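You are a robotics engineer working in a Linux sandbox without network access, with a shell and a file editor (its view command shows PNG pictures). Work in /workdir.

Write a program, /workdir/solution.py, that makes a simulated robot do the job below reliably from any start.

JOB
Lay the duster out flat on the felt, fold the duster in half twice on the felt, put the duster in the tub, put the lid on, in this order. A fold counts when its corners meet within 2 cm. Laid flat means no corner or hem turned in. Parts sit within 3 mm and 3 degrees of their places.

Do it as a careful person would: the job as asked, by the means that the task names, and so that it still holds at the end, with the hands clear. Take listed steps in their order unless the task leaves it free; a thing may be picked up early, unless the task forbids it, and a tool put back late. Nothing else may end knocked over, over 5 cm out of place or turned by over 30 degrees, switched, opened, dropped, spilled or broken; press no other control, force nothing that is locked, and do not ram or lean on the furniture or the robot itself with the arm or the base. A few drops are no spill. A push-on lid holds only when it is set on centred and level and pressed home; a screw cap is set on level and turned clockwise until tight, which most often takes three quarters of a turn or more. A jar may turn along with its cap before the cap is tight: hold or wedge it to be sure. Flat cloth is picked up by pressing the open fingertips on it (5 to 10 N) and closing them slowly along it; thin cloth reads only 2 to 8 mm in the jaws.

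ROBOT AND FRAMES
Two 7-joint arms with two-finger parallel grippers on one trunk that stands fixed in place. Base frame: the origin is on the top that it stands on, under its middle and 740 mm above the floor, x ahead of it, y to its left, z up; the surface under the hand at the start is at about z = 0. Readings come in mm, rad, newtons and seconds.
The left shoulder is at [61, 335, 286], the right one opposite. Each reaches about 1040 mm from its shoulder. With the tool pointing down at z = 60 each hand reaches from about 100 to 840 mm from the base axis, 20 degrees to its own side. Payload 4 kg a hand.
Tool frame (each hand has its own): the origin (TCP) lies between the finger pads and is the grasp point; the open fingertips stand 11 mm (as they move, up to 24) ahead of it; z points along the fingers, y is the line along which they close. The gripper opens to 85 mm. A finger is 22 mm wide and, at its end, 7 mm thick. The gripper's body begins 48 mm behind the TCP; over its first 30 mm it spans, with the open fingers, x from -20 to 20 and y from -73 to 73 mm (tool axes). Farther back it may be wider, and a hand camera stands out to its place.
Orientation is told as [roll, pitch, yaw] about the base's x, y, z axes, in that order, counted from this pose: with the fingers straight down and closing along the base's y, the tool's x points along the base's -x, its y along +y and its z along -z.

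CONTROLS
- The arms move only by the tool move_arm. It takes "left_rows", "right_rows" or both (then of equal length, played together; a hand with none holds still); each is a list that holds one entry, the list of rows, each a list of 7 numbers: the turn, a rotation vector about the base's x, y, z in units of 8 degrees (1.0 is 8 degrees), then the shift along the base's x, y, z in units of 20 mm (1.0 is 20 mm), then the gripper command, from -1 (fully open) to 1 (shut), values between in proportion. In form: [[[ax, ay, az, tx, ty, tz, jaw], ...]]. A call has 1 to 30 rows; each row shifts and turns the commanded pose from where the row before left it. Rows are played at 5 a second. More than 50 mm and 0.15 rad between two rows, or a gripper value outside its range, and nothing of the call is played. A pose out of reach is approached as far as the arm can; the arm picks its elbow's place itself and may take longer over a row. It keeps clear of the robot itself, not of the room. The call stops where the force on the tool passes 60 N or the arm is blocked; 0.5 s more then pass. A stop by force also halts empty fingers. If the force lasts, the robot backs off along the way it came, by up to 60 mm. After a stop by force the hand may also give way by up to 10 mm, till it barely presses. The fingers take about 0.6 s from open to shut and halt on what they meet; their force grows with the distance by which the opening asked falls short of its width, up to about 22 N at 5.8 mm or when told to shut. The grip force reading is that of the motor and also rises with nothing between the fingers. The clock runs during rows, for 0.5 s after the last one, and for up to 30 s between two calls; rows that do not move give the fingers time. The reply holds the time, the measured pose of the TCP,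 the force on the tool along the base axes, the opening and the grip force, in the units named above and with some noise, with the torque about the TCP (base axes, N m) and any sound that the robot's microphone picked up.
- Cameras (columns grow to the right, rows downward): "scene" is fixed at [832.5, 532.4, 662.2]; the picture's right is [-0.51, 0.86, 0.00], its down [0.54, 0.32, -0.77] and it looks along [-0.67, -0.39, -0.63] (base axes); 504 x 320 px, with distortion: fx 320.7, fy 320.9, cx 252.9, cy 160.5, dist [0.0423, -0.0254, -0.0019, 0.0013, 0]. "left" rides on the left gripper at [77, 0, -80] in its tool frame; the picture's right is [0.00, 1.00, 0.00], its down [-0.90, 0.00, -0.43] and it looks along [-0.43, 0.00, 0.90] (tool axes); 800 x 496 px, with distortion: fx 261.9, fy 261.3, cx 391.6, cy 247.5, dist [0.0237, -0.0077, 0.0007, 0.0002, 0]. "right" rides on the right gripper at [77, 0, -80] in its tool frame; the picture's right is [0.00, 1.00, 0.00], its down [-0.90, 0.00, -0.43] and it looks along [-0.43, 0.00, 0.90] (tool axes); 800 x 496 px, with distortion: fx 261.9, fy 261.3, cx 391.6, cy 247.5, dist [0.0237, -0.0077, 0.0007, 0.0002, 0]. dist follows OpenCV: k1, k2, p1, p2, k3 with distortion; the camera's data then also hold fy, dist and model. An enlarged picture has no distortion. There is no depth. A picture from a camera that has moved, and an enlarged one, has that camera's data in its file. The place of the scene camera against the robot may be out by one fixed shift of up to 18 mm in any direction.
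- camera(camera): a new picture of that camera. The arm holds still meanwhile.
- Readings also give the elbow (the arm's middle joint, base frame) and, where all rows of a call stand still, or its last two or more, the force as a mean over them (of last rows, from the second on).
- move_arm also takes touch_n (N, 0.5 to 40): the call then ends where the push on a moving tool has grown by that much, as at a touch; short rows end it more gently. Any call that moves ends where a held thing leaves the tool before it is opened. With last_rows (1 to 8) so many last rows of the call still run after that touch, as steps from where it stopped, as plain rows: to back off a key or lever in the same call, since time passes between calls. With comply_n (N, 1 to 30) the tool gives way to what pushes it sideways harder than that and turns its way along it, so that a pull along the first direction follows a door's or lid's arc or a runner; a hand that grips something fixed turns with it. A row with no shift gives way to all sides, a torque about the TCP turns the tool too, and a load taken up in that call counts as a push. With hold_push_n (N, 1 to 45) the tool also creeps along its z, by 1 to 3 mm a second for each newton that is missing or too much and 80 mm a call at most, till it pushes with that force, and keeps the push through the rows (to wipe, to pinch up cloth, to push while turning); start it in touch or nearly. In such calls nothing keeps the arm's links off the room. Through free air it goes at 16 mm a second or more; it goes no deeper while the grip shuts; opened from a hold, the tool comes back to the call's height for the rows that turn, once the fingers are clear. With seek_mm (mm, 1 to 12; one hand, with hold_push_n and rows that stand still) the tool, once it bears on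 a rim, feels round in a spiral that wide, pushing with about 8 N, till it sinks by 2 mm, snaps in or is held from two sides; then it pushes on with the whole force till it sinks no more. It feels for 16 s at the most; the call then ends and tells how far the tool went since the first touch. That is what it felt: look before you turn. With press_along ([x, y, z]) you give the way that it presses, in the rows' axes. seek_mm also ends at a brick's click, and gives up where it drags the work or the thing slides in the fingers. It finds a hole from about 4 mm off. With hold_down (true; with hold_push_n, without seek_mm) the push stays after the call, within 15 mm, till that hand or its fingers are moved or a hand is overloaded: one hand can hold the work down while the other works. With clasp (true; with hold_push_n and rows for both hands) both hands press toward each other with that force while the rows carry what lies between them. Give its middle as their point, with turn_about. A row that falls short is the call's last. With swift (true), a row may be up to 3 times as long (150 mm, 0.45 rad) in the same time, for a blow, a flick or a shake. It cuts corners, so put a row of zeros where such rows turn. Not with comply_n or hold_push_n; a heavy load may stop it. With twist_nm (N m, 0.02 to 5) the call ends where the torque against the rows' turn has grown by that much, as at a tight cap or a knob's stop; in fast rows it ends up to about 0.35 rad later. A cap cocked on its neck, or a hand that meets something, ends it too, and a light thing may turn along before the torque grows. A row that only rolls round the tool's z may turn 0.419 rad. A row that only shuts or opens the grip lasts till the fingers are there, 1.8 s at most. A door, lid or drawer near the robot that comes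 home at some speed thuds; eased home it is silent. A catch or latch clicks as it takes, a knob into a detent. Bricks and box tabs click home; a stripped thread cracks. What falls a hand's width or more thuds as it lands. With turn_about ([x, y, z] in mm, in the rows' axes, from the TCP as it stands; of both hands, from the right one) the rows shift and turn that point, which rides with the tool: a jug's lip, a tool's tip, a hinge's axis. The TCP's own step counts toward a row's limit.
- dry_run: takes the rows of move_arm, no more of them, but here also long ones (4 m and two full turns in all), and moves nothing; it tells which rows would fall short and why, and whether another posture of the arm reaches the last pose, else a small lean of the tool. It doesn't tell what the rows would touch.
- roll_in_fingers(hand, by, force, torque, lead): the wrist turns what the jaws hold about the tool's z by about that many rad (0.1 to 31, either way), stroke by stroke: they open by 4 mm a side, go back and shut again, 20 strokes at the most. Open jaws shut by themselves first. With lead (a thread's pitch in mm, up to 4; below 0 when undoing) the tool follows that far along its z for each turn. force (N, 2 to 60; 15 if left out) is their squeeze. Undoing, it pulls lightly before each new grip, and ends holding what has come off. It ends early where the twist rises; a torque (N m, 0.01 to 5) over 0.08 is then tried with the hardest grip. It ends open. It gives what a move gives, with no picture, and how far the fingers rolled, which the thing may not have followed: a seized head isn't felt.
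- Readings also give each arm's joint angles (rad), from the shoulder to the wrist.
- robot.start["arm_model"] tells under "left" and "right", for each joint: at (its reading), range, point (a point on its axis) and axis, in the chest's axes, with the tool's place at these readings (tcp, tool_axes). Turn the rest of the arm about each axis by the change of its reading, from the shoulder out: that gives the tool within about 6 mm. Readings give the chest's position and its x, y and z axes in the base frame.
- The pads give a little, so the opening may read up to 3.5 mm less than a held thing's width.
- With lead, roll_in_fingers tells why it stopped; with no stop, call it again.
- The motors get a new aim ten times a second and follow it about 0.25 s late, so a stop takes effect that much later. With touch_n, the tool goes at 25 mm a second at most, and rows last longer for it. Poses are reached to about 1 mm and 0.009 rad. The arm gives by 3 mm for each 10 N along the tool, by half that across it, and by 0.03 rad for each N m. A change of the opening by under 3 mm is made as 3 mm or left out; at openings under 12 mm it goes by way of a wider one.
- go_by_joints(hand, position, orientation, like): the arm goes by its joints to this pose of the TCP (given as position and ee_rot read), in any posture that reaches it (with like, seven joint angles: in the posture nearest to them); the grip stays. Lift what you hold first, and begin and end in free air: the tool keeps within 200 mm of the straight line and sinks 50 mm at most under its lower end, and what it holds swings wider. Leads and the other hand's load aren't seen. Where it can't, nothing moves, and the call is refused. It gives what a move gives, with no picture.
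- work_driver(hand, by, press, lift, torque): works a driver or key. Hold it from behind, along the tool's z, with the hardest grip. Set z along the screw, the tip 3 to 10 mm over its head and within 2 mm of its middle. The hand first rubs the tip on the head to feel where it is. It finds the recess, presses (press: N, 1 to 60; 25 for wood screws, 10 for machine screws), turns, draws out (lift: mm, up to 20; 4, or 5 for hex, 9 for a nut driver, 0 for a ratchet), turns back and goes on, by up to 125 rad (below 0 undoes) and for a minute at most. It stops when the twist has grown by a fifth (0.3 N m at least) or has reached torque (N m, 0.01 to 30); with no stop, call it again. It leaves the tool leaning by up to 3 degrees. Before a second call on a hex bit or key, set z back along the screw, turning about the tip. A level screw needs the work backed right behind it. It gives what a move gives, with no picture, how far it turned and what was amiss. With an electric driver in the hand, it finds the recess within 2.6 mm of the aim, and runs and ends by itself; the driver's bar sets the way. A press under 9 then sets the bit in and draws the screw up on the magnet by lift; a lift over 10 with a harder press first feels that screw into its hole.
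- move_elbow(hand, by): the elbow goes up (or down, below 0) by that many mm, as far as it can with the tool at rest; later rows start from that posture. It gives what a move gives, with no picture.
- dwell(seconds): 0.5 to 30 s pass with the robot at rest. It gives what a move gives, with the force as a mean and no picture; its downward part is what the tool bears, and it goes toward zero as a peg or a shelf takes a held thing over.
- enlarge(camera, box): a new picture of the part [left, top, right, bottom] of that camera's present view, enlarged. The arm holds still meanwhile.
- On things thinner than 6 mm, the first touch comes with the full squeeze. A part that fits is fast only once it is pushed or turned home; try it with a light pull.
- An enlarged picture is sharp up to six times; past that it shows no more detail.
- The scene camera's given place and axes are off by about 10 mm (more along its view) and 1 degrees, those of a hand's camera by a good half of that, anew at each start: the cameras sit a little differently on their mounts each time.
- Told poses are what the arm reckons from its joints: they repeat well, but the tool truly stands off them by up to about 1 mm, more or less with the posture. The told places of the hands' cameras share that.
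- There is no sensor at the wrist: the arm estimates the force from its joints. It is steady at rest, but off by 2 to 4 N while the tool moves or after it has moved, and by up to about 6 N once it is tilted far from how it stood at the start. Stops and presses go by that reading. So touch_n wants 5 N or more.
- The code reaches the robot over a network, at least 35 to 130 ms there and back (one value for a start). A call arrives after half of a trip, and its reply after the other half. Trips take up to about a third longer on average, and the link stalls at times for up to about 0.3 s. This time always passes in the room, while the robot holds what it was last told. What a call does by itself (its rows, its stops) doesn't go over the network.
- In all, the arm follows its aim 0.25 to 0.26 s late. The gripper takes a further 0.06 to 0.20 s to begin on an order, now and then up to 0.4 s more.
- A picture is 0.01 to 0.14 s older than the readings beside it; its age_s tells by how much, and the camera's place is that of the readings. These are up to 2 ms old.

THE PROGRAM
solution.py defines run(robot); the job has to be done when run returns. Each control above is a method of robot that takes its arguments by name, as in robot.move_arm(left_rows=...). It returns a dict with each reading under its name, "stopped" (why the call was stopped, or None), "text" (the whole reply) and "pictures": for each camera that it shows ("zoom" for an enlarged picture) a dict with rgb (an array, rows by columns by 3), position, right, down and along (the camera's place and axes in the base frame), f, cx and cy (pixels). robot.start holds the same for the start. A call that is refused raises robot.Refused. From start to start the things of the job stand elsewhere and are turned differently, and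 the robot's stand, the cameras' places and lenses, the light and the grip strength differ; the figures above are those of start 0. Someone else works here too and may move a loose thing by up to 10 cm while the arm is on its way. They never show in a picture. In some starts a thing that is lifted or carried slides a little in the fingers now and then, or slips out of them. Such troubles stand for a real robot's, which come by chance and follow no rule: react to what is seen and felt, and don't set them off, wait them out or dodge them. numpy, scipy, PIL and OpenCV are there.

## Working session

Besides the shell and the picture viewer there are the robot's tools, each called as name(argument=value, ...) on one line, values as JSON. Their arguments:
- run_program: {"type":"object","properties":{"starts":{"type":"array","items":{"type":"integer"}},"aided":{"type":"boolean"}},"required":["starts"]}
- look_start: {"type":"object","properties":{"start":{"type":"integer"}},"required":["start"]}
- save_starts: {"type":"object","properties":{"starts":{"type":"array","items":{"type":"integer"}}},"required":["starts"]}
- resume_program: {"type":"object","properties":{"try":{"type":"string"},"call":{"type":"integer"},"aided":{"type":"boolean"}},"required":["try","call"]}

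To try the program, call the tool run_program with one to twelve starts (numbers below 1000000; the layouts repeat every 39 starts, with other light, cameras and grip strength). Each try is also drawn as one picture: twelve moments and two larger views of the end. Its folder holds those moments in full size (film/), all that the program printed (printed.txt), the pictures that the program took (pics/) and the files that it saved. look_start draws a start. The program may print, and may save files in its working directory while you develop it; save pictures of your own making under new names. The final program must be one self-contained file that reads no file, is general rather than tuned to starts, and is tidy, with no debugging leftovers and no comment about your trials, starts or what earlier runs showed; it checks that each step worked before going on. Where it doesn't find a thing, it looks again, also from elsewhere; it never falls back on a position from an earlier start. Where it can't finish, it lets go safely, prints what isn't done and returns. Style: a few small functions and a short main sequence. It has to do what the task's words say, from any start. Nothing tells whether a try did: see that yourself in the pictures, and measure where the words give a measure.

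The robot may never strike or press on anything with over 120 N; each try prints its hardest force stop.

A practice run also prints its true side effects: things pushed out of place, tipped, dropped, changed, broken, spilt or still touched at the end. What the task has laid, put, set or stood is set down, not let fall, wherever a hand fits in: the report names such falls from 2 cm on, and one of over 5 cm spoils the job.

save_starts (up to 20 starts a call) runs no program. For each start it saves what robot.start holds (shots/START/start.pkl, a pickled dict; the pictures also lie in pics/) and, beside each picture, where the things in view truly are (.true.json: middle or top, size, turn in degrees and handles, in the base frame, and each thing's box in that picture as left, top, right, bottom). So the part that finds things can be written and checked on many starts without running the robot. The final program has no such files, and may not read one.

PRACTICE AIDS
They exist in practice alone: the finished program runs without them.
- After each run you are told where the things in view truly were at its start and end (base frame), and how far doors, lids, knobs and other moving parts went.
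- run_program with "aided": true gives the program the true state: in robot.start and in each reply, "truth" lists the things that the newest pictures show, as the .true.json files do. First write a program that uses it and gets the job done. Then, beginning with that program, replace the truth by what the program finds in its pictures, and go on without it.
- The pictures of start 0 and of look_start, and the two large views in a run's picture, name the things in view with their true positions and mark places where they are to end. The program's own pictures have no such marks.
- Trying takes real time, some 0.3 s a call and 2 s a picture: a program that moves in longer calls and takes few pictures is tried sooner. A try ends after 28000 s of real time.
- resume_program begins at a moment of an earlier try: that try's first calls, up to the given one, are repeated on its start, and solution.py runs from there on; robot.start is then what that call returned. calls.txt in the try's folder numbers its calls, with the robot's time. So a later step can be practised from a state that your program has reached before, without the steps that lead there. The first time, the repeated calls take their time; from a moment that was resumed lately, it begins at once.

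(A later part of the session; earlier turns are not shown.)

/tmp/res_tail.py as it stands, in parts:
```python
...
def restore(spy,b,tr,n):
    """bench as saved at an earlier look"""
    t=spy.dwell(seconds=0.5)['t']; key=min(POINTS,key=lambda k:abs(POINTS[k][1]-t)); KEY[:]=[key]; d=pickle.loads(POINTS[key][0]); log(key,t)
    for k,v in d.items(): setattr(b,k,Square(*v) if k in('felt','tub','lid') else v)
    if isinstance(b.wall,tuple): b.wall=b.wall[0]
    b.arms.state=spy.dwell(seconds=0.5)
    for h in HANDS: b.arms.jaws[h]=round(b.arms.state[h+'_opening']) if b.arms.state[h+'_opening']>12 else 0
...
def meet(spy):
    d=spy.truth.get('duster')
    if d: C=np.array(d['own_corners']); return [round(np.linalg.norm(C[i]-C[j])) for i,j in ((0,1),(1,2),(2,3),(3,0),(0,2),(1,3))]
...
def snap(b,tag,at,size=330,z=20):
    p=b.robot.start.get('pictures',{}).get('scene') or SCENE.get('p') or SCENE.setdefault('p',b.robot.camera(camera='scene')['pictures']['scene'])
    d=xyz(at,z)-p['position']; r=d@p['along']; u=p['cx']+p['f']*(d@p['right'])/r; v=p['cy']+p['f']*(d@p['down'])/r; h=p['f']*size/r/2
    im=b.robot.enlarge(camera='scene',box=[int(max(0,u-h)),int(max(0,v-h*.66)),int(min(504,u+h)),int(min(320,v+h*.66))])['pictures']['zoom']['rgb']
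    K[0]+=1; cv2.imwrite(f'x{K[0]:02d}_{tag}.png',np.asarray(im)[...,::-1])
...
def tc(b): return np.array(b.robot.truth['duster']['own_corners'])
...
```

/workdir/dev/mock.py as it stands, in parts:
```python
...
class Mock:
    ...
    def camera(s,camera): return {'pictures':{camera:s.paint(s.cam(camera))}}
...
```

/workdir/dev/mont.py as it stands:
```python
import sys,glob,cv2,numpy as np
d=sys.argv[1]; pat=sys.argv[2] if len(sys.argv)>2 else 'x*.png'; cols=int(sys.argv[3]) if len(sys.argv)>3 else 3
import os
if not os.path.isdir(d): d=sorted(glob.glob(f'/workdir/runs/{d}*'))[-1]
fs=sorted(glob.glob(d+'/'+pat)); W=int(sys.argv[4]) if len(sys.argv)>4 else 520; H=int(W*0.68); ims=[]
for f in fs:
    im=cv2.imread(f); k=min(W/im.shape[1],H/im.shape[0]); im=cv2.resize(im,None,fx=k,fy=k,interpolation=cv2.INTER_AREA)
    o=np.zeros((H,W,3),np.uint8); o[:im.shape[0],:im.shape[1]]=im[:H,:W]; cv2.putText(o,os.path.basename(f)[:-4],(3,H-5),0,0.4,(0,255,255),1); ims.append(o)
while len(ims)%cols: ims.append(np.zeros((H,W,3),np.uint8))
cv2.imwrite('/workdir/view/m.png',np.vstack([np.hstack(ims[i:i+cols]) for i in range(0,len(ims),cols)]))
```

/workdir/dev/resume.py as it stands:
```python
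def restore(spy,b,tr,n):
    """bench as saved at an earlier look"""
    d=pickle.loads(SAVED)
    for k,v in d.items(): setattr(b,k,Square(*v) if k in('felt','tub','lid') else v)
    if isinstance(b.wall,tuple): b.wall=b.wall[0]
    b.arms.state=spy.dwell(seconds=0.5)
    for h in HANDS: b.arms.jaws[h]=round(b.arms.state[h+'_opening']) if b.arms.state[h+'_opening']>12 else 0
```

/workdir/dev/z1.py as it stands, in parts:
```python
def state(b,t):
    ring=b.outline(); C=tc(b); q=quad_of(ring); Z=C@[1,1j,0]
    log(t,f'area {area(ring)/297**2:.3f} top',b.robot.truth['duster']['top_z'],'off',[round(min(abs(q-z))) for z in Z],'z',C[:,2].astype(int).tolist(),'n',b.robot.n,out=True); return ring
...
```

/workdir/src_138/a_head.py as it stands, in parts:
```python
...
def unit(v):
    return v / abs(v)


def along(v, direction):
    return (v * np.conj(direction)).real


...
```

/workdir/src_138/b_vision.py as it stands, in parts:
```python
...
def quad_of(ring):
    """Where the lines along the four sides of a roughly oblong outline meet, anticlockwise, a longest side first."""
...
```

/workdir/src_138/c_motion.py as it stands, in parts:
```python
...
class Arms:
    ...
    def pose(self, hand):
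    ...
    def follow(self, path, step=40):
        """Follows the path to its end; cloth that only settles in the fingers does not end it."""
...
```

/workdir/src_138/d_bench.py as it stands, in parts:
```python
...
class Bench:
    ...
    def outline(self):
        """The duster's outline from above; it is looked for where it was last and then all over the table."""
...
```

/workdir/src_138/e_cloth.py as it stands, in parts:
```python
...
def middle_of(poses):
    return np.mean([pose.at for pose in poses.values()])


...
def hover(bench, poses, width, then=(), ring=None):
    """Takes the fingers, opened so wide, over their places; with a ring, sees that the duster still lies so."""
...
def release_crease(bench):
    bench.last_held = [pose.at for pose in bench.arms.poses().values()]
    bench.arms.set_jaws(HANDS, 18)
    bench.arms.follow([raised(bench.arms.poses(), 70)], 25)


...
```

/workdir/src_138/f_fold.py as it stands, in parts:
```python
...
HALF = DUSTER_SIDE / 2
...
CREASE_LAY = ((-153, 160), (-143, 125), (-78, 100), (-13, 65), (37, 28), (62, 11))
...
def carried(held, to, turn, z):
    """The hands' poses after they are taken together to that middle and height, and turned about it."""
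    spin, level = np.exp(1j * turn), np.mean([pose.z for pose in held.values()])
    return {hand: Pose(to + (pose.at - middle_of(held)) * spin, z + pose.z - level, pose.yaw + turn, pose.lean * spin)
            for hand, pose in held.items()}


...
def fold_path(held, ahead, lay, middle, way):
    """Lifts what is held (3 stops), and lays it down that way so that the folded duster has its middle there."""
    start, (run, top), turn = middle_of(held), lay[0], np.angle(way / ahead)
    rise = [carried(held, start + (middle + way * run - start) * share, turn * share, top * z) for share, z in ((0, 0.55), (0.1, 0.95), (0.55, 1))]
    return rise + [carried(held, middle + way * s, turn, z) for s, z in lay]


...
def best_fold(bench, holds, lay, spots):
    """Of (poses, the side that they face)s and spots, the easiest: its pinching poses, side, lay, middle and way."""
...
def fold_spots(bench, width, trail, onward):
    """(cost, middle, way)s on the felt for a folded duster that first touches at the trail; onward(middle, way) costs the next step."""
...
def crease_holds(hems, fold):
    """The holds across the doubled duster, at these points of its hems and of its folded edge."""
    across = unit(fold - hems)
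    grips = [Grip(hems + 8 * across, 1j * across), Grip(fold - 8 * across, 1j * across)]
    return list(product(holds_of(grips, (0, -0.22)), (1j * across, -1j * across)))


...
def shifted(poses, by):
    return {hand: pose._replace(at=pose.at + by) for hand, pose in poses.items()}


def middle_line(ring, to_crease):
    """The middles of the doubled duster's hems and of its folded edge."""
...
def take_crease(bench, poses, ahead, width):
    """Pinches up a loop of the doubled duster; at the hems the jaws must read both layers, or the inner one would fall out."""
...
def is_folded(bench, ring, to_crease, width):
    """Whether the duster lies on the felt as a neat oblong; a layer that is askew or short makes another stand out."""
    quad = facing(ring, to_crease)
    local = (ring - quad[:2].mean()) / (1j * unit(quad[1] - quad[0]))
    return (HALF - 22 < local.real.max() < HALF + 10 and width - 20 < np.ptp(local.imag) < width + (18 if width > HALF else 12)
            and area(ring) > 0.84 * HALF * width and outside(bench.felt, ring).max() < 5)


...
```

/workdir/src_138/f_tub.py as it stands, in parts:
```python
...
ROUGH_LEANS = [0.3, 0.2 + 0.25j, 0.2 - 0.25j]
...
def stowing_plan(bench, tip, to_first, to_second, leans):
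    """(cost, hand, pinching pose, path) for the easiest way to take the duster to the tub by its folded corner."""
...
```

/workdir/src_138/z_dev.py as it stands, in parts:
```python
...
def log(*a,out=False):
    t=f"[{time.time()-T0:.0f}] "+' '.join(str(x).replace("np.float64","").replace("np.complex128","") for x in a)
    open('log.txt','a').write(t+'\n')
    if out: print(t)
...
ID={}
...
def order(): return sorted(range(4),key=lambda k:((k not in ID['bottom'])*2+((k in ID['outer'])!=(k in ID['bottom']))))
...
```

```bash
cd /workdir; cat src/f_tub.py; cat src/z_dev.py
```

```text
# ---------------------------------------------------------------- the tub

# The folded corner's way along a diagonal of the tub, as (ahead of its middle, toward the first crease, height)s.
TUB_LAY = ((-200, 32, 30), (-165, 32, 70), (-100, 32, 72), (-20, 22, 70), (45, 12, 58), (72, 8, 34), (76, 8, 14))
TUB_LEANS = [complex(ahead, aside) for aside in (0, 0.15, -0.15, 0.3, -0.3) for ahead in (0.2, 0.4, 0, -0.2)]
ROUGH_LEANS = [0.3, 0.2 + 0.25j, 0.2 - 0.25j]
BITE_WIDTH, DRAWBAR = 40, 90


def run_up(bench, grip, goal, way):
    """(cost, the fingers' places, their turns) for towing the duster like a trailer, to arrive at the goal heading that way."""
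    ahead, t, found = -grip.inward, np.linspace(0, 1, 9)[:, None], []
    start, end = grip.at - DRAWBAR * ahead, goal - DRAWBAR * way
    for handle in (20, 45, 85, 140):
        controls = np.array([start, start + handle * ahead, end - handle * way, end])
        track = (t ** np.arange(4) * (1 - t) ** np.arange(3, -1, -1) * [1, 3, 3, 1]) @ controls
        headings = unit((t ** np.arange(3) * (1 - t) ** np.arange(2, -1, -1) * [1, 2, 1]) @ np.diff(controls) + 1e-6)
        places, turns = track + DRAWBAR * headings, np.unwrap(np.angle(headings / ahead))
        slews = abs(np.angle(np.diff(places) / (headings[1:] + headings[:-1])))
        cost = abs(np.diff(places)) @ (1 / 400 + np.maximum(slews - 0.6, 0) ** 2 / 30)
        cost += clutter(bench, np.r_[track + 45j * headings, track - 45j * headings, places[:-1]], 150) / 16
        found.append((cost, places, turns))
    return min(found, key=cost_of)


def tub_path(bench, pose, places, turns, lay, lean):
    """Tows the duster to the tub (8 stops), and draws it over the rim and down inside."""
    over_lid = outside(bench.lid, places) < 25
    tow = [Pose(at, 30 + 18 * high, pose.yaw + turn, pose.lean + (lean - pose.lean) * share)
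           for at, high, turn, share in zip(places, over_lid, turns, np.linspace(0, 0.7, len(places)))]
    return tow[1:] + [Pose(at, z, tow[-1].yaw, lean) for at, z in lay[1:]]


def stowing_plan(bench, tip, to_first, to_second, leans):
    """(cost, hand, pinching pose, path) for the easiest way to take the duster to the tub by its folded corner."""
    ahead, side = unit(to_first + to_second), 1j * np.sign((to_first / to_second).imag)
    grip, best = Grip(tip + ahead * (6 * side - 16), -ahead), (3 * OUT, None, None, None)
    pinches = [(hand, *bench.stance(hand, Pose(grip.at, 0, yaw, 0.03 * grip.inward), SIDE_LEAN * np.exp(1j * yaw)))
               for hand in HANDS for yaw in wound(hand, grip.at, np.angle(ahead * np.array([1j, -1j])))]
    for way in bench.tub.axis * unit(1 + 1j) * QUARTERS:
        lay = [(bench.tub.at + way * (s + aside * side), z) for s, aside, z in TUB_LAY]
        tow_cost, *tow = run_up(bench, grip, lay[0][0], way)
        for (hand, pinch_cost, pose), lean in product(pinches, leans):
            cost = tow_cost + pinch_cost + 20 * abs(pose.lean) ** 2 + 15 * lean.imag ** 2 + 3 * (lean.real - 0.25) ** 2
            if cost < best[0]:
                path = tub_path(bench, pose, *tow, lay, way * lean)
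                cost += max(bench.strain(hand, path[k]) for k in (3, 9, -1))
                best = min(best, (cost, hand, pose, path), key=cost_of)
    return best


def stow(bench, ring, to_first, to_second):
    """Takes the corner where both creases meet, from which no layer can fall away, and slides the duster into the tub."""
    arms, quad, ahead = bench.arms, quad_of(ring), unit(to_first + to_second)
    corner, bench.tub = quad[np.argmax(along(quad, ahead))], bench.measure(TUB, bench.tub)
    _, hand, pose, path = stowing_plan(bench, corner + ahead * along(ring - corner, ahead).max(), to_first, to_second, TUB_LEANS)
    if not hand:
        raise Hitch('no hand reaches both the duster and the tub')
    path = [{hand: stop} for stop in path]
    hover(bench, {hand: pose}, BITE_WIDTH, path, ring)
    pinch(bench, {hand: pose}, 9, [-ahead * (BITE_WIDTH / 2 - 3)])
    arms.follow([raised(arms.poses([hand]), 14)] + path[:9], 18)
    if strayed(bench.picture(hand), TUB, bench.tub) and not bench.hitches:
        arms.follow([raised(path[7], -15)], 18)
        raise Hitch('the tub has been moved')
    arms.follow(path[9:-2], 18)
    if arms.feel(path[-2:], 5, 12) and arms.pose(hand).z > 25:
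        raise Hitch('the hand met the tub')
    arms.set_jaws([hand], 24)
    arms.follow([raised(arms.poses([hand]), 70)], 20)


def tub_contents(bench):
    """The outline of the duster if most of it lies in the tub, else None."""
    bench.tub = bench.measure(FULL_TUB, bench.tub)
    ring = duster_ring([bench.view], bench.tub.at, 200, 1.2, bench.felt, None)
    return ring if ring is not None and outside(bench.tub, ring.mean()) < 0 else None


def lies_neatly(bench, ring):
    """Whether the duster is still folded to a square, and nowhere reaches up to the rim."""
    sides, (foot, height) = cv2.minAreaRect(np.float32(np.c_[ring.real, ring.imag]))[1], bench.view.eye()
    at_rim = ring + (foot - ring) * (TUB.top - 6) / height
    return outside(bench.tub, at_rim).max() < -2 and HALF - 28 < min(sides) and max(sides) < HALF + 18 and area(ring) > 0.86 * np.prod(sides)


def fetch_out(bench, ring):
    """Lifts the duster out of the tub and lays it on the felt."""
    middle = bench.tub.at + (ring.mean() - bench.tub.at) * min(1, 25 / abs(ring.mean() - bench.tub.at))
    moves = [(0, Move([Grip(middle, way)], ahead, bench.drape)) for way in bench.tub.axis * QUARTERS[:2] for ahead in QUARTERS]
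    move, poses, path = best_move(bench, moves)
    hover(bench, raised(poses, 14), BITE_WIDTH, path)
    pinch(bench, raised(poses, 14), 8)
    draw_down(bench, hang(bench, poses, move.ahead, move.lay)[1])


def fold_and_stow(bench):
    """Takes each step only when the pictures show that the one before it worked; else it begins anew."""
    creases, stowed = [], False
    while bench.has_time():
        try:
            ring = tub_contents(bench) if stowed else None
            if ring is not None:
                if len(creases) == 2 and lies_neatly(bench, ring):
                    return
                creases = []
                fetch_out(bench, ring)
            ring, stowed = bench.outline(), False
            if bench.hitches > 4:
                creases = []
            if len(creases) == 2 and is_folded(bench, ring, creases[1], HALF):
                stowed = True
                stow(bench, ring, *creases)
            elif len(creases) == 1 and is_folded(bench, ring, creases[0], DUSTER_SIDE):
                creases = fold_again(bench, ring, creases[0])
            elif creases:
                creases, askew = [], creases
                unfold(bench, ring, askew)
            else:
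                creases = [fold_once(bench, flatten(bench, ring))]
            bench.hitches = 0
        except Hitch:
            set_down(bench)
    raise Hitch('it does not come to lie folded in the tub')


# ---------------------------------------------------------------- the lid

KNOB = 28
ASKEW_LID = LID._replace(top=33)


def sized_up(view, kind, seen):
    """The true place of a level lid that was looked for at the kind's height, and its true height, from its apparent size."""
    (foot, height), scale = view.eye(), kind.side / seen.side
    return Square(foot + (seen.at - foot) * scale, seen.axis, kind.side), height - (height - kind.top) * scale


def lid_pose(view, around):
    """The lid, the height of its top's middle and the way that it slopes up, from its four corners; None unless all are seen."""
    points, (foot, height) = grid(around, 240, 1.2), view.eye()
    ring = ring_of(view.read(view.shows(LID), points, ASKEW_LID.top) > 0.5, points, 1.2)
    if ring is None:
        return None
    quad = quad_of(ring)

    def misses(x):
        corners = x[:3] + tilt(complex(*x[4:])).apply(xyz(LID.side / 2 * (1 + 1j) * QUARTERS * np.exp(1j * x[3]), 0))
        gaps = foot + (corners[:, :2] @ [1, 1j] - foot) * (height - ASKEW_LID.top) / (height - corners[:, 2]) - quad
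        return np.r_[gaps.real, gaps.imag]
    fit = least_squares(misses, [*xyz(quad.mean(), ASKEW_LID.top), np.angle((quad[0] - quad.mean()) / (1 + 1j)), 0, 0])
    if abs(fit.fun).max() < 5:
        return Square(complex(*fit.x[:2]), np.exp(1j * fit.x[3]), LID.side), fit.x[2], complex(*fit.x[4:])


def find_lid(bench):
    """The lid, the height of its top and its slope: on the table, on the tub, or leaning on something."""
    for _ in range(6):
        view = bench.look_down(bench.lid.at, 270, bench.lid.axis)
        lid, top, slope = lid_pose(view, bench.lid.at) or (None, 0, 0)
        if lid and abs(lid.at - bench.lid.at) < 35:
            kind = LID._replace(top=top)
            exact = abs(slope) < 0.06 and refine([view], kind, lid)
            return (*sized_up(view, kind, exact), 0) if exact else (lid, top, slope)
        bench.lid = lid or search([view], ASKEW_LID, bench.lid.at, 130) or search(bench.all_views(), ASKEW_LID, bench.felt.at, 550) or bench.tub
    raise Hitch('the lid is not to be seen')


def moved_with(pose, lid, goal, about=0):
    """The hand's pose that puts the lid square on the goal's place, by a turn of about that much."""
    turn = about + np.angle((goal.axis / lid.axis / np.exp(1j * about)) ** 4) / 4
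    return Pose(goal.at + (pose.at - lid.at) * np.exp(1j * turn), pose.z, pose.yaw + turn, pose.lean * np.exp(1j * turn))


def lid_plan(bench, top, slope, goal):
    """The hand, its pose at the knob just over the lid's plate, and its turn for taking the lid to the goal."""
    lid, found = bench.lid, []
    for hand, heading, lean, quarter in product(HANDS, np.exp(1j * np.arange(12) * np.pi / 6), SIDE_LEAN, QUARTERS):
        turn = np.angle(goal.axis * quarter / lid.axis)
        if abs(turn) < 2:
            knob = Pose(lid.at - 12 * slope, top + 14 + 11 * abs(lean) + 20 * abs(slope), wound(hand, lid.at, np.angle(heading)), lean * heading)
            take = backed_off(knob, -12)
            put = moved_with(take, lid, goal, turn)
            strain = max(bench.strain(hand, pose._replace(z=110)) for pose in (take, between(take, put, 0.5), put))
            found.append((strain + 12 * lean ** 2 + abs(turn) / 2 + 25 * abs(along(slope, 1j * heading)), hand, take, turn))
    return min(found, key=cost_of)[1:]


def grip_knob(bench, hand, take, top, slope):
    """Lowers the open fingers round the knob, while a level lid is seen to stay, and shuts them."""
    arms = bench.arms
    arms.jaws[hand] = 66
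    bench.go({hand: backed_off(take, 55)})
    for back in (30, 0):
        seen = bench.lid if slope else locate(bench.picture(hand), LID._replace(top=top), bench.lid.at, 130)
        if not seen or abs(seen.at - bench.lid.at) > 5 + 4 * bench.hitches:
            raise Hitch('the lid has been moved')
        arms.feel([{hand: backed_off(take, back)}], 5, 9)
    arms.set_jaws([hand], KNOB + 6)
    arms.set_jaws([hand], 0)
    if abs(arms.state[hand + '_opening'] - KNOB) > 5:
        raise Hitch('the knob was missed')


def carry_lid(bench, hand, goal, turn, slope=0):
    pose = bench.arms.pose(hand)
    clear = pose._replace(z=max(pose.z + 10, 82) + 135 * abs(slope))
    bench.arms.follow([{hand: clear}, {hand: moved_with(clear, bench.lid, goal, turn)}], 20)
    bench.lid = goal


def press_lid_home(bench, hand):
    """Squares the held lid over the tub by sight and presses it down; tells whether it came to the height of its seat."""
    arms, pose, view = bench.arms, bench.arms.pose(hand), bench.picture(hand)
    kind = LID._replace(top=pose.z - 3)
    lid, top = sized_up(view, kind, locate(view, kind, pose.at, 30) or bench.tub._replace(side=LID.side))
    home = moved_with(pose, lid, bench.tub)._replace(z=pose.z - top + SEATED_LID.top)
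    arms.follow([{hand: home._replace(z=home.z + 14)}], 15)
    arms.feel([{hand: home._replace(z=home.z - 9)}], 3, 15)
    if 3.5 < arms.pose(hand).z - home.z < 10:
        arms.play({hand: [[0] * 6 + [1]] * 2}, hold_push_n=15, seek_mm=5, press_along=[0, 0, -1])
    return arms.holds(hand) and arms.pose(hand).z - home.z < 3.5


def let_go(bench):
    """Sets down what is held, opens the fingers and draws low hands back."""
    arms = bench.arms
    for hand in HANDS:
        if arms.holds(hand) and arms.state[hand + '_contact_force'][2] < 8:
            arms.feel([{hand: arms.pose(hand)._replace(z=6)}], 5, 9)
        if arms.jaws[hand] < 60:
            arms.set_jaws([hand], 60)
        if arms.pose(hand).z < 100:
            arms.play(arms.rows([{hand: backed_off(arms.pose(hand), 50)}], 25, 0.14))


def put_lid_on(bench):
    """Seats the lid on the tub; where it does not go home it is laid on the felt, and tub and lid are measured anew."""
    aside, seated = Square(bench.middle, bench.felt.axis, LID.side), False
    for bench.hitches in np.arange(14) // 3:
        with suppress(Hitch):
            bench.lid, top, slope = find_lid(bench)
            if seated and not slope and abs(top - SEATED_LID.top) < 5 and abs(bench.lid.at - bench.tub.at) < 15:
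                return
            seated, on_table = False, top < 20 and not slope
            if on_table:
                bench.tub = bench.measure(FULL_TUB, bench.tub)
            hand, take, turn = lid_plan(bench, top, slope, bench.tub if on_table else aside)
            grip_knob(bench, hand, take, top, slope)
            if on_table:
                carry_lid(bench, hand, bench.tub, turn)
                seated, turn = press_lid_home(bench, hand), 0
            if not seated:
                carry_lid(bench, hand, aside, turn, slope)
        let_go(bench)
    raise Hitch('it does not go home')


def run(robot):
    bench = Bench(robot)
    for step, undone in ((survey, 'nothing is done'), (fold_and_stow, 'the duster is not put away and the lid is not on'),
                         (put_lid_on, 'the lid is not on')):
        try:
            step(bench)
        except (Hitch, robot.Refused) as hitch:
            print(f'Unfinished, {undone}: {hitch}.')
            return let_go(bench)
    print('The duster lies folded in the tub and the lid is on.')


# ---- dev tail
import time, pickle, sys, traceback
T0=time.time(); REC=[]
def log(*a,out=False):
    t=f"[{time.time()-T0:.0f}] "+' '.join(str(x).replace("np.float64","").replace("np.complex128","") for x in a)
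    open('log.txt','a').write(t+'\n')
    if out: print(t)
def fmt(p): return f'({p.at.real:.0f},{p.at.imag:.0f},{p.z:.0f} y{np.degrees(p.yaw):.0f} l{np.degrees(abs(p.lean)):.0f})'
def fmts(P): return ' '.join(h[0]+fmt(p) for h,p in P.items())
class Spy:
    def __init__(s,r): SPY[:]=[s]; s.r=r; s.start=r.start; s.Refused=r.Refused; s.truth={}; s.n=0; s.t=0
    def __getattr__(s,name):
        f=getattr(s.r,name)
        def g(**k):
            s.n+=1
            if s.t>LIMIT: raise SystemError('time limit')
            try: r=f(**k)
            except s.Refused as e: log(s.n,'REFUSED',name,e); raise
            if r.get("t",s.t)-s.t>14: log(s.n,"LONG",name,round(r["t"]-s.t,1))
            s.last=r
            s.t=r.get("t",s.t)
            if name in('camera','enlarge'): s.truth.update({t['name']:t for t in r.get('truth',[])})
            if name=='dry_run':
                for key in r:
                    if 'fall short' in key: log(s.n,'dry',key[:5],r[key].split("(",1)[-1][:60])
            elif r.get('stopped'): log(s.n,'touch' if 'as much as' in r['stopped'] else 'STOP',r['stopped'][11:30 if 'as much as' in r['stopped'] else 100])
            if name=='move_elbow': log(s.n,'elbow',k['hand'],r[k['hand']+'_elbow'])
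            return r
        return g
def sq(q): return None if not q else f'({q.at.real:.1f},{q.at.imag:.1f} {np.degrees(np.angle(q.axis)):.1f} {q.side:.1f})'
def save(): pickle.dump(REC,open('rec.pkl','wb'))
_bm=best_move
def best_move(bench,moves):
    t=time.time(); r=_bm(bench,moves); d=[c for c,m in moves if m is r[0]][0]
    log(f'  move V3 doubt {d:.1f}',fmts(r[1]),'->',fmts(r[2][-1]),f'{time.time()-t:.1f}s'); REC[-1]['grips']=[g.at for g in r[0].grips]; REC[-1]['tag']=REC[-1].get('tag','')+f' {len(r[1])}h'; save(); return r
_st=stretch
def stretch(bench,sure):
    a=bench.arms; s0=abs(a.pose('left').at-a.pose('right').at); _st(bench,sure); r=abs(a.pose("left").at-a.pose("right").at); log(f"  stretch {int(sure)} {s0:.0f}->{r:.0f}",a.state['left_opening'],a.state['right_opening']); return r
_pi=pinch
def pinch(bench,*a,**k):
    r=_pi(bench,*a,**k); A=bench.arms; log('  pinched n',bench.robot.n,[(h[0],A.state[h+'_opening'],round(A.pose(h).z,1),A.state[h+'_contact_force'][2]) for h in HANDS if A.jaws[h]==0]); return r
_ld=Bench.look_down
def look_down(s,*a,**k): s.lastview=_ld(s,*a,**k); return s.lastview
Bench.look_down=look_down
_ol=Bench.outline
def outline(b):
    ring=_ol(b); spy=b.robot
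    d=spy.truth.get('duster',{}); cs=corners_of(ring); v=b.ringview
    P=grid(ring.mean(),260,1.0,b.felt.axis)[::-1]
    REC.append(dict(ring=ring,truth=d,img=v.read(v.rgb,P,2).astype(np.uint8),P0=P[0,0],ax=b.felt.axis,n=spy.n)); save()
    pickle.dump({k:v for k,v in vars(b).items() if k in('wall','mounts','duster','last_held','middle')} | {k:tuple(getattr(b,k)) for k in ('felt','tub','lid')},open(f'bench{spy.n}.pkl','wb'))
    log(f'#{len(REC)} n{spy.n} t{spy.t:.0f} area {area(ring)/297**2:.3f} open',d.get('lies_open'),[(round(np.degrees(c.angle)),round(c.blunt)) for c in cs] if len(cs)<6 else len(cs))
    return ring
Bench.outline=outline
_run=run
def run(robot):
    spy=Spy(robot); b=Bench(spy)
    try: test(spy,b) if 'test' in globals() else _run(spy)
    except Exception as e:
        log('EXC',repr(e),[(f.name,f.lineno) for f in traceback.extract_tb(e.__traceback__)][1:],out=True)
    log('end t',spy.t,'calls',spy.n,[round(area(r['ring'])/297**2,2) for r in REC],out=True)

def wrap(name,show):
    f=globals()[name]
    def g(*a,**k):
        t=time.time(); r=f(*a,**k); log(' ',name,show(r,*a),f'{time.time()-t:.0f}s'); return r
    globals()[name]=g
wrap('best_fold',lambda r,*a:fmts(r[0])+' -> '+fmts(fold_path(*r)[-1]))
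wrap('lid_plan',lambda r,*a:r[0]+fmt(r[1])+f' turn {r[2]:.2f}')
wrap('fold_spots',lambda r,*a:f'{len(r)} best {r[0][0]:.1f}' if r else 'none')
def corners4(b):
    d=b.robot.truth.get('duster')
    if d: C=np.array(d['own_corners']); return [round(np.linalg.norm(C[i]-C[j])) for i,j in ((0,1),(1,2),(2,3),(3,0),(0,2),(1,3))]
_if=is_folded
def is_folded(b,ring,way,width):
    r=_if(b,ring,way,width); quad=facing(ring,way); local=(ring-quad[:2].mean())/(1j*unit(quad[1]-quad[0]))
    REC[-1].setdefault('checks',[]).append((way,width,r)); save()
    log(f'  folded? {width:.0f} {int(r)} n{b.robot.n} len {local.real.max():.0f} wid {np.ptp(local.imag):.0f} way {np.degrees(np.angle(way)):.0f}',corners4(b),relq(b,ring.mean(),way),out=abs(area(ring)/HALF/width-1)<0.4); return r
_sd=set_down
def set_down(b): log('HITCH',b.robot.n,sys.exc_info()[1],out=True); _sd(b)

wrap('locate',lambda r,v,k,at,*a:f'{k.name} {k.top:.0f} {sq(r)} off {abs(r.at-at) if r else -1:.1f}')
wrap('sized_up',lambda r,*a:f'{sq(r[0])} top {r[1]:.1f}')
wrap('lid_pose',lambda r,*a:r and f'{sq(r[0])} top {r[1]:.1f} slope {r[2]:.3f}')
wrap('press_lid_home',lambda r,b,h,*a:f'{r} {fmt(b.arms.pose(h))} F{b.arms.state[h+"_contact_force"]} n{b.robot.n}')
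_ln=lies_neatly
def lies_neatly(b,ring):
    P=grid(b.tub.at,260,1.0,b.tub.axis)[::-1]; REC.append(dict(ring=ring,truth=b.robot.truth.get('duster',{}),img=b.view.read(b.view.rgb,P,2).astype(np.uint8),P0=P[0,0],ax=b.tub.axis,n=b.robot.n,tag='tub')); save()
    r=_ln(b,ring); sd=cv2.minAreaRect(np.float32(np.c_[ring.real,ring.imag]))[1]
    log(f'  neat? {int(r)} n{b.robot.n} {sd[0]:.0f}x{sd[1]:.0f} fill {area(ring)/np.prod(sd):.2f} out {outside(b.tub,ring).max():.0f} rim {outside(b.tub,ring+(complex(*b.view.frame(b.view.mount)[0][:2])-ring)*44/b.view.frame(b.view.mount)[0][2]).max():.1f}',corners4(b),out=True); return r
_hi=Hitch.__init__
def hi(s,m):
    _hi(s,m); log('hitch:',m,[f.name for f in traceback.extract_stack()[-5:-1]],SPY[0].n if SPY else '',*([SPY[0].last['text'].replace('\n',' | ')[:900]] if 'get there' in m else []))
Hitch.__init__=hi
SPY=[]

LIMIT=800
_sw=stow
def stow(b,ring,*a):
    sp=stowing_plan
    def sp2(*aa):
        r=sp(*aa); log(f'  stow plan {r[0]:.1f}',r[1],r[1] and fmt(r[2]),r[1] and fmt(r[3][7]),r[1] and fmt(r[3][-1]),out=True); return r
    globals()['stowing_plan']=sp2
    try: _sw(b,ring,*a)
    finally: globals()['stowing_plan']=sp
_sm=smooth
def smooth(b,ring): log('  smooth n',b.robot.n); REC[-1]['tag']='smooth'; _sm(b,ring)

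_kt=Bench.keep_track
def kt(b,view):
    b.ringview=view; t,l=b.tub,b.lid; _kt(b,view)
    if (t,l)!=(b.tub,b.lid): log('  TRACK tub',round(abs(t.at-b.tub.at)),'lid',round(abs(l.at-b.lid.at)),out=True)
Bench.keep_track=kt

_so=sweep_out
def sweep_out(b,c): log('  sweep n',b.robot.n,round(c.blunt)); REC[-1]['tag']='sweep'; _so(b,c)
_to=turn_over
def turn_over(b,*a): log('  turn n',b.robot.n); REC[-1]['tag']='turn'; _to(b,*a)
_th=try_hold
def try_hold(b,hands,w):
    A=b.arms; pl=A.play; got=[]
    def play(*a,**k):
        r=pl(*a,**k); got.append([(h[0],A.state[h+'_opening']) for h in hands]); return r
    A.play=play
    try: _th(b,hands,w)
    finally: del A.play; log('  tried',got[0])
_wo=wipe_off
def wipe_off(b,w):
    A=b.arms; log('  wipe',[(h[0],A.state[h+'_opening'],fmt(A.pose(h))) for h in b.creeps]); _wo(b,w)


def relq(b,at,way):
    d=b.robot.truth.get('duster')
    if d: Q=(np.array(d['own_corners'])@[1,1j,0]-at)/way; return sorted((round(q.imag),round(q.real)) for q in Q)
_cs=corner_seen
def corner_seen(b,h,near,inw,reach):
    r=_cs(b,h,near,inw,reach); d=b.robot.truth.get('duster'); t=''
    if d: C=np.array(d['own_corners']); Z=C@[1,1j,0]; k=np.argsort(abs(Z-r))[:2]; t=[(np.round((Z[i]-r)/-inw),int(C[i,2])) for i in k if abs(Z[i]-r)<30]
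    log('  corner',h,h in b.mounts,'n',b.robot.n,'vs plan',np.round((r-near)/-inw),'true-seen',t); return r

ID={}
def tcs(b): d=b.robot.truth.get('duster'); return None if not d else np.array(d['own_corners'])@[1,1j,0]
_lf=lay_far_half
def lay_far_half(b,*a):
    Z=tcs(b)
    if Z is not None: ID['outer']=[int(np.argmin(abs(Z-p.at))) for p in b.arms.poses().values()]
    return _lf(b,*a)
def order(): return sorted(range(4),key=lambda k:((k not in ID['bottom'])*2+((k in ID['outer'])!=(k in ID['bottom']))))
_tr=take_crease
def take_crease(b,poses,ahead,width):
    Z0=tcs(b); at,fo=[p.at for p in poses.values()]; ac=unit(fo-at)
    if Z0 is not None:
        ID['bottom']=[k for k in range(4) if along(Z0[k]-at,ahead)>0]; ID.setdefault('outer',[0,1])
    f=lambda Z:None if Z is None else [(round(along(Z[k]-at,ahead)),round(along(Z[k]-at,ac))) for k in order()]
    wo=wipe_off
    def tell(tag):
        b.robot.camera(camera='scene'); log(f'  crease {tag} n{b.robot.n} w{width} s{ID.get("shift")}',[(h[0],b.arms.state[h+'_opening'],round(abs(p.lean),2)) for h,p in poses.items()],f(Z0),'->',f(tcs(b)),out=True)
    globals()['wipe_off']=lambda *a:(tell('MISS'),wo(*a))
    try: held=_tr(b,poses,ahead,width)
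    finally: globals()['wipe_off']=wo
    tell('ok'); return held
_fa=fold_again
def fold_again(b,*a):
    global CREASE_PINCHES
    if 'VARY' in globals(): CREASE_PINCHES=[VARY[np.random.default_rng(int(time.time()*1000)).integers(len(VARY))]]
    ID['shift']=CREASE_PINCHES[b.hitches%len(CREASE_PINCHES)][1]
    r=_fa(b,*a); ID['creases']=r; return r
def layers(b,ring):
    Z=tcs(b)
    if Z is None or 'creases' not in ID: return ''
    u,v=ID['creases']; D=abs(Z[:,None]-Z[None]).max(); tip=Z.mean()
    return f'SPREAD {D:.0f} '+str([(round(along(tip-Z[k],v)),round(along(tip-Z[k],u))) for k in order()])
_if2=is_folded
def is_folded(b,ring,way,width):
    r=_if2(b,ring,way,width)
    if width<200:
        log('  packet',int(r),f's{ID.get("shift")}',layers(b,ring),out=True)
        p=b.robot.start['pictures']['scene'] if 'scene' in b.robot.start.get('pictures',{}) else b.robot.camera(camera='scene')['pictures']['scene']
        d=xyz(ring.mean(),5)-p['position']; q=d@p['along']; u=p['cx']+p['f']*(d@p['right'])/q; v=p['cy']+p['f']*(d@p['down'])/q; h=max(42,p['f']*115/q)
        try: cv2.imwrite(f'x{b.robot.n:04d}_packet.png',np.asarray(b.robot.enlarge(camera='scene',box=[int(max(0,u-h)),int(max(0,v-h*.64)),int(min(504,u+h)),int(min(320,v+h*.64))])['pictures']['zoom']['rgb'])[...,::-1])
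        except b.robot.Refused: pass
        if b.robot.t<FORCE and ID.get('stowed') : return False
    return r
_ln2=lies_neatly
def lies_neatly(b,ring):
    r=_ln2(b,ring); ID['stowed']=True; Z=tcs(b)
    if Z is not None: log(f'  tubbed {int(r)} SPREAD {abs(Z[:,None]-Z[None]).max():.0f}',out=True)
    return r and b.robot.t>FORCE
FORCE=0
LIMIT=1500
```

```bash
cd /workdir; cat dev/p1.py; echo ------; cat dev/g3.py; echo ------; cat dev/common.py; echo -----; cat dev/multi.py; cat dev/build.sh
```

```text
def longway(ring,b):
    q=quad_of(ring); C=(tc(b)@[1,1j,0]).mean(); ways=[-1j*unit(y-x) for x,y in zip(q,np.roll(q,-1))]
    return max(ways,key=lambda w:along(ring.mean()-C,w))
PR=dict(W=38,sx=27,sy=11,lift=(129,64),t=35,t0=8,hw=50,hang=65,hend=100,hlean=0.35,slean=0.2,hz=3,top=75,over=6,pitch=0.35,V=1,stop=9)
def page_plans(b,ring,to_spine):
    q=facing(ring,-to_spine); out=[]
    for (c0,c1,s0,s1) in ((q[0],q[1],q[3],q[2]),(q[1],q[0],q[2],q[3])):
        u=unit(c1-c0); s=1j*u*np.sign(along(s0-c0,1j*u)); sg=np.sign((s/u).imag); d=unit(u+s)
        for (H,S),hs,ss in product(permutations(HANDS),(1,-1),(1,-1)):
            def Y(h,at,deg,side): return wound(h,at,np.angle(u*np.exp(1j*sg*np.radians(deg))*side))
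            at=s0+u*PR['sx']-s*PR['sy']; Sp=Pose(at,0,Y(S,at,90,ss),s*-PR['slean']*0.5)
            Su=Pose(c0+d*PR['lift'][0],PR['lift'][1],Sp.yaw,-s*PR['slean'])
            at=c0+d*PR['t']; yh=Y(H,at,PR['hang'],hs); Hp=Pose(at,PR['hz'],yh,PR['hlean']*np.exp(1j*yh)*hs)
            m=PR['t']/2**.5
            He=Pose(c1-u*(m-PR['over'])+s*m,6,yh+sg*np.radians(PR['hend']-PR['hang']),s*0.15+u*PR['pitch'])
            Se=Pose(s1-u*(46-PR['over'])-s*PR['sy'],8,Sp.yaw,-s*PR['slean']+u*PR['pitch'])
            mid={H:between(Hp,He,0.5)._replace(z=PR['top']),S:between(Sp,Se,0.52)._replace(z=PR['top'],lean=Su.lean+u*PR['pitch']/2)}
            stops=[{S:Sp},{H:Hp,S:Su},mid,{H:He,S:Se}]
            costs=[round(crowding(st)+sum(b.strain(h,p) for h,p in st.items()),1) for st in stops]
            out.append((max(costs),costs,H,S,stops,c0,c1,u,s))
    return sorted(out,key=cost_of)
def test(spy,b):
    restore(spy,b,0,0); ring=b.outline(); A=b.arms
    plans=page_plans(b,ring,longway(ring,b))
    for p in plans[:3]: log(p[1],fmts(p[4][1]),fmts(p[4][3]),out=True)
    _,_,H,S,stops,c0,c1,u,s=plans[PR.get('plan',0)]; d=unit(u+s)
    Z0=tc(b)@[1,1j,0]; idx=sorted(range(4),key=lambda k:(along(Z0[k]-c0,u)>150,-tc(b)[k,2]))
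    def st(tag,at=None,size=300,z=30):
        if at is not None and PR['V']: snap(b,tag,at+22-28j,size,z)
        else: spy.camera(camera='scene')
        Q=tc(b); Z=Q@[1,1j,0]
        log(tag,spy.n,[(int(along(Z[k]-c0,u)),int(along(Z[k]-c0,s)),int(Q[k,2])) for k in idx],'max',max(meet(spy)),[(h[0],A.state[h+'_opening'],int(along(A.pose(h).at-c0,u)),int(along(A.pose(h).at-c0,s)),int(A.pose(h).z)) for h in (H,S)],out=True)
    st('before')
    Sp=touching(stops[0]); Hp=stops[1][H]; H0=Hp._replace(at=c0+d*PR['t0'])
    A.jaws.update({S:PR['W'],H:PR['hw']}); b.go({S:backed_off(Sp[S],70),H:backed_off(H0,70)._replace(at=H0.at-s*50)})
    pinch(b,Sp,8,[u*(PR['W']/2-2)]); st('pinched')
    now=A.pose(S); Su=stops[1][S]
    A.follow([{S:now._replace(z=22)},{S:between(now,Su,0.45)._replace(z=Su.z*0.8)},{S:Su}],15); st('flap',c0+(u+s)*50,260)
    A.follow([{H:backed_off(H0,30)},{H:H0}],20); 
    if PR['V']: own(b,H,'Hcam',(200,100,600,400))
    A.follow([{H:Hp}],10); st('in',c0+(u+s)*50,260)
    A.rub({H:0},0,0,0); st('shut',c0+(u+s)*50,260)
    A.follow([{H:Hp._replace(z=30,at=Hp.at+u*8),S:Su._replace(at=Su.at+u*8)}],12); st('up',c0+(u+s)*50,260)
    if PR['stop']<1: return
    He,Se=stops[3][H],stops[3][S]; top=PR['top']
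    def arc(sh,z): return {H:between(Hp,He,sh)._replace(z=z),S:between(Su,Se,max(0,(sh-0.25)/0.75))._replace(z=max(z,Su.z*(sh<0.5)))}
    A.follow([arc(0.12,0.7*top),arc(0.3,top),arc(0.5,top)],18); st('top',c0+u*146+s*74,330)
    A.follow([arc(0.7,0.9*top),arc(0.9,0.5*top),arc(0.99,20),{H:He,S:Se}],15); st('down',c0+u*230+s*74,260,10)
    A.rub({H:u*12,S:u*12},26,0,0); st('open',c0+u*230+s*74,260,10)
    P=A.poses(); A.follow([{H:P[H]._replace(at=P[H].at+u*22,z=9),S:P[S]._replace(at=P[S].at+u*45,z=10)}],8); A.follow([raised(A.poses(),70)],25)
    b.duster=c0+u*220+s*74; ring=b.outline(); st('free',ring.mean(),240,10)
------
def stage(b,tag,at,z=20,size=330):
    snap(b,tag,at+22-28j,size,z); Q=tc(b); log(tag,[tuple(int(x) for x in q) for q in Q],meet(b.robot),[b.arms.state[h+'_opening'] for h in HANDS],out=True)
_wo2=wipe_off
def wipe_off(b,w):
    _wo2(b,w); stage(b,'free',b.duster,size=400)
_rc2=release_crease
def release_crease(b):
    _rc2(b); stage(b,'free',b.duster)
_tr2=take_crease
def take_crease(b,p,*a):
    r=_tr2(b,p,*a); stage(b,'ridge',b.duster); return r
def longway(ring,b):
    """the way to the spine or crease, from the true corners"""
    q=quad_of(ring); C=(tc(b)@[1,1j,0]).mean(); ways=[-1j*unit(y-x) for x,y in zip(q,np.roll(q,-1))]
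    return max(ways,key=lambda w:along(ring.mean()-C,w))
FROM,TO=0,3
CREASE=None
def test(spy,b):
    restore(spy,b,0,0); ring=b.outline()
    if FROM==0: way=fold_once(b,ring); ring=b.outline()
    else: way=longway(ring,b) if FROM==1 else CREASE
    if FROM<=1:
        is_folded(b,ring,way,297)
        if TO==1: return
        way=fold_again(b,ring,way); ring=b.outline()
    is_folded(b,ring,way[1],148.5)
    if TO==2: return
    stow(b,ring,*way); stage(b,'in',b.tub.at,20,300); ring=tub_contents(b); lies_neatly(b,ring)
    if TO==4: put_lid_on(b)
------
def meet(spy):
    d=spy.truth.get('duster')
    if d: C=np.array(d['own_corners']); return [round(np.linalg.norm(C[i]-C[j])) for i,j in ((0,1),(1,2),(2,3),(3,0),(0,2),(1,3))]
K=[0]
def snap(b,tag,at,size=330,z=20):
    p=b.robot.start.get('pictures',{}).get('scene') or SCENE.get('p') or SCENE.setdefault('p',b.robot.camera(camera='scene')['pictures']['scene'])
    d=xyz(at,z)-p['position']; r=d@p['along']; u=p['cx']+p['f']*(d@p['right'])/r; v=p['cy']+p['f']*(d@p['down'])/r; h=p['f']*size/r/2
    im=b.robot.enlarge(camera='scene',box=[int(max(0,u-h)),int(max(0,v-h*.66)),int(min(504,u+h)),int(min(320,v+h*.66))])['pictures']['zoom']['rgb']
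    K[0]+=1; cv2.imwrite(f'x{K[0]:02d}_{tag}.png',np.asarray(im)[...,::-1])
SCENE={}
def rel(b,way,tag):
    """true corners in the frame of the way, from the hands' middle"""
    d=b.robot.truth.get('duster'); C=np.array(d['own_corners']); P=(C[:,0]+1j*C[:,1]); m=P.mean(); Q=(P-m)/way
    log(tag,'along',np.round(Q.real).astype(int).tolist(),'across',np.round(Q.imag).astype(int).tolist(),'z',C[:,2].astype(int).tolist(),'max',max(meet(b.robot)),out=True)
def tc(b): return np.array(b.robot.truth['duster']['own_corners'])
def own(b,hand,tag,box=(330,215,450,325)):
    im=b.robot.enlarge(camera=hand,box=list(box))['pictures']['zoom']['rgb']; K[0]+=1
    im=np.clip(255*(np.asarray(im)/255.)**0.6,0,255).astype(np.uint8); cv2.imwrite(f'x{K[0]:02d}_{tag}.png',im[...,::-1])
def land(b,P,F=8):
    A=b.arms; A.follow([{h:backed_off(p,22) for h,p in P.items()}],20); A.feel([{h:backed_off(p,1) for h,p in P.items()}],5,F)
-----
# multi.py harness.py 'params' TRY/N ... : build a program that resumes from any of these moments
import sys,subprocess,pickle
h,par,pts=sys.argv[1],sys.argv[2],sys.argv[3:]
S={}
for p in pts:
    tr,n=p.split('/'); n,_,bn=n.partition(':'); S[p]=(open(f'/workdir/runs/{tr}/bench{bn or n}.pkl','rb').read(),[l for l in open(f'/workdir/runs/{tr}/calls.txt') if l.split()[0].rstrip(':.')==n][0])
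import re
T={k:(v[0],float(re.search(r't\s*=?\s*([0-9.]+)',v[1]).group(1)) if re.search(r'\bt\s*=?\s*([0-9.]+)',v[1]) else float(re.findall(r'[0-9]+\.[0-9]+',v[1])[0])) for k,v in S.items()}
print({k:v[1] for k,v in T.items()})
tail=f'POINTS={T!r}\n'+open('/workdir/dev/resume.py').read().replace("d=pickle.loads(SAVED)","t=spy.dwell(seconds=0.5)['t']; key=min(POINTS,key=lambda k:abs(POINTS[k][1]-t)); KEY[:]=[key]; d=pickle.loads(POINTS[key][0]); log(key,t)")+'KEY=[]\nLIMIT=5000\n'+open('/workdir/dev/common.py').read()+open('/workdir/dev/'+h).read()+'\n'+par+'\n'
open('/tmp/res_tail.py','w').write(tail); subprocess.run(['/workdir/dev/build.sh','/tmp/res_tail.py'])
#!/bin/bash
cd /workdir/src; cat a_head.py b_vision.py c_motion.py d_bench.py $(ls e_*.py f_*.py 2>/dev/null) z_dev.py $1 > /workdir/solution.py; python -c "exec(open('/workdir/solution.py').read())"
```

```bash
cd /workdir; cat > dev/l1.py <<'EOF'
def longway(ring,b):
    q=quad_of(ring); C=(tc(b)@[1,1j,0]).mean(); ways=[-1j*unit(y-x) for x,y in zip(q,np.roll(q,-1))]
    return max(ways,key=lambda w:along(ring.mean()-C,w))
LAYS={}
PIN=(44,3,0)
SNAP=0
def test(spy,b):
    restore(spy,b,0,0); ring=b.outline(); A=b.arms; to_crease=longway(ring,b)
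    hems, fold = middle_line(ring, to_crease); across=unit(fold-hems); width,shift,skew=PIN
    def to_first(way): return 1j * way * np.sign(along(1j * way, across) or 1)
    def onward(middle, way): return stowing_plan(b, middle + 72 * (way + to_first(way)), to_first(way), way, ROUGH_LEANS)[0]
    poses, ahead, lay, middle, way = best_fold(b, crease_holds(hems, fold), CREASE_LAY, fold_spots(b, HALF + 30, -140, onward))
    poses = shifted(poses, -shift * ahead); H,F=poses
    poses={H:poses[H]._replace(at=poses[H].at-skew*ahead),F:poses[F]._replace(at=poses[F].at+skew*ahead)}
    log('turn',round(np.degrees(np.angle(way/ahead))),out=True)
    hover(b, poses, width, fold_path(poses, ahead, lay, middle, way), ring)
    held=take_crease(b,poses,ahead,width); ac=across*way/ahead
    def st(tag,pic=0):
        if pic and SNAP: snap(b,tag,middle_of(A.poses())-way*50+22-28j,300,30)
        else: spy.camera(camera='scene')
        Q=tc(b); Z=Q@[1,1j,0]; p=A.pose(H); 
        log(f'{tag:10s}',spy.n,' '.join(f'({along(p.at-Z[k],way):4.0f},{along(Z[k]-p.at,ac):3.0f},{Q[k,2]:3.0f})' for k in order()),'max',max(meet(spy)),[A.state[h+'_opening'] for h in (H,F)],'z',round(p.z),out=True)
    first=True
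    for name,L in LAYS.items():
        path=fold_path(held,ahead,[s[:2] for s in L],middle,way)
        for k,s in enumerate(L):
            if len(s)>2: path[3+k]={h:p._replace(lean=p.lean+way*s[2]) for h,p in path[3+k].items()}
        if first: A.follow(path[:4],25)
        else: A.follow([carried(path[3],middle_of(A.poses())-way*40,0,90),path[3]],25)
        first=False; st(name+' hang',1)
        A.follow(path[4:-2],20); st(name+' mid',1)
        A.follow(path[-2:],20); st(name+' end',1)
    release_crease(b); st('free',1); b.duster=middle; ring=b.outline(); ID['creases']=[ac,way]; is_folded(b,ring,way,148.5)
EOF
cat > /tmp/par.txt <<'EOF'
SNAP=1
LAYS={'cur':CREASE_LAY,
'fwd':((-185,160),(-150,140),(-80,105),(-13,65),(37,28),(62,11)),
'pitch':((-153,160,0),(-143,125,0),(-78,100,-.2),(-13,65,-.4),(37,28,-.5),(62,8,-.5)),
'back':((-100,160),(-130,125),(-150,100),(-13,65),(37,28),(62,11)),
'cur2':CREASE_LAY}
EOF
python dev/multi.py l1.py "$(cat /tmp/par.txt)" 138_start119/87
```

```text
{'138_start119/87': 175.5}
```

resume_program(try="138_start119", call=87, aided=true)

```text
start 119: the program ran to its end; ended at 220 s after 30 calls; force stops 0; side effects: duster is still touched; picture: runs/140_start119/film.png
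truly, at the start (base frame, mm): duster middle [199.0, 77.0, 17.0], its own corners [[311.0, 62.0, 5.0], [261.0, -10.0, 6.0], [125.0, 131.0, 1.0], [252.0, 153.0, 4.0]], 29% lying open; felt top [474.0, 276.0, 0.0], turned 45.0 degrees; duster tub top [768.0, 477.0, 4.0], turned 46.0 degrees; tub middle [768.0, 477.0, 25.0], turned 46.0 degrees; tub lid middle [545.0, 630.0, 17.0], turned -54.0 degrees
truly, at the end (base frame, mm): duster middle [429.0, 219.0, 23.0], its own corners [[432.0, 121.0, 1.0], [435.0, 164.0, 22.0], [367.0, 146.0, 1.0], [347.0, 154.0, 1.0]], 24% lying open; felt top [474.0, 276.0, 0.0], turned 45.0 degrees; duster tub top [768.0, 477.0, 4.0], turned 46.0 degrees; tub middle [768.0, 477.0, 25.0], turned 46.0 degrees; tub lid middle [545.0, 630.0, 17.0], turned -54.0 degrees
[8] turn -1
[33]   crease ok n14 w44 sNone [('r', 10.8, (0.0)), ('l', 4.1, (0.22))] [(151, -13), (142, -13), (-144, -15), (-143, -9)] -> [(152, -21), (141, -21), (-101, -13), (-107, -3)]
[46] cur hang   17 ( -34, 23,  1) (  -4,-17, 30) (   6, -7, 42) (   7, 53,  1) max 77 [10.8, 4.1] z 161
[56] cur mid    19 ( 109, 21,  1) (  88,-27,  1) (  91,-14,  4) ( 120, 50, 20) max 86 [10.8, 4.1] z 64
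[62] cur end    21 ( 176, 36,  1) ( 120,-26,  1) ( 122,-10,  3) ( 150, 58, 12) max 89 [10.8, 4.1] z 11
[82] fwd hang   23 (   3, 46,  1) (   4,-13, 29) (   7, -6, 43) (  -5, 60,  9) max 76 [10.8, 2.9] z 161
[99] fwd mid    25 ( 147, 40,  1) (  91,-27,  1) (  96,-10,  2) ( 129, 60, 17) max 96 [10.8, 2.9] z 65
[109] fwd end    27 ( 176, 46,  1) ( 117,-26,  1) ( 122, -9,  2) ( 154, 64, 17) max 98 [10.8, 3.1] z 11
[125] pitch hang 29 (   8, 51,  1) (   5,-15, 30) (   7, -9, 43) (  -6, 64,  5) max 83 [10.8, 2.9] z 161
[138] EXC Hitch('the right hand did not get there: None') [('test', 1876), ('follow', 431)]
[138] end t 219.8 calls 30 [(0.49)]
```

```bash
cd /workdir; python dev/mont.py runs/140_start119 'x*.png' 3 420; ls view
```

```text
a.png
m.png
m1.png
m2.png
m3.png
sheet0.png
sheet20.png
```

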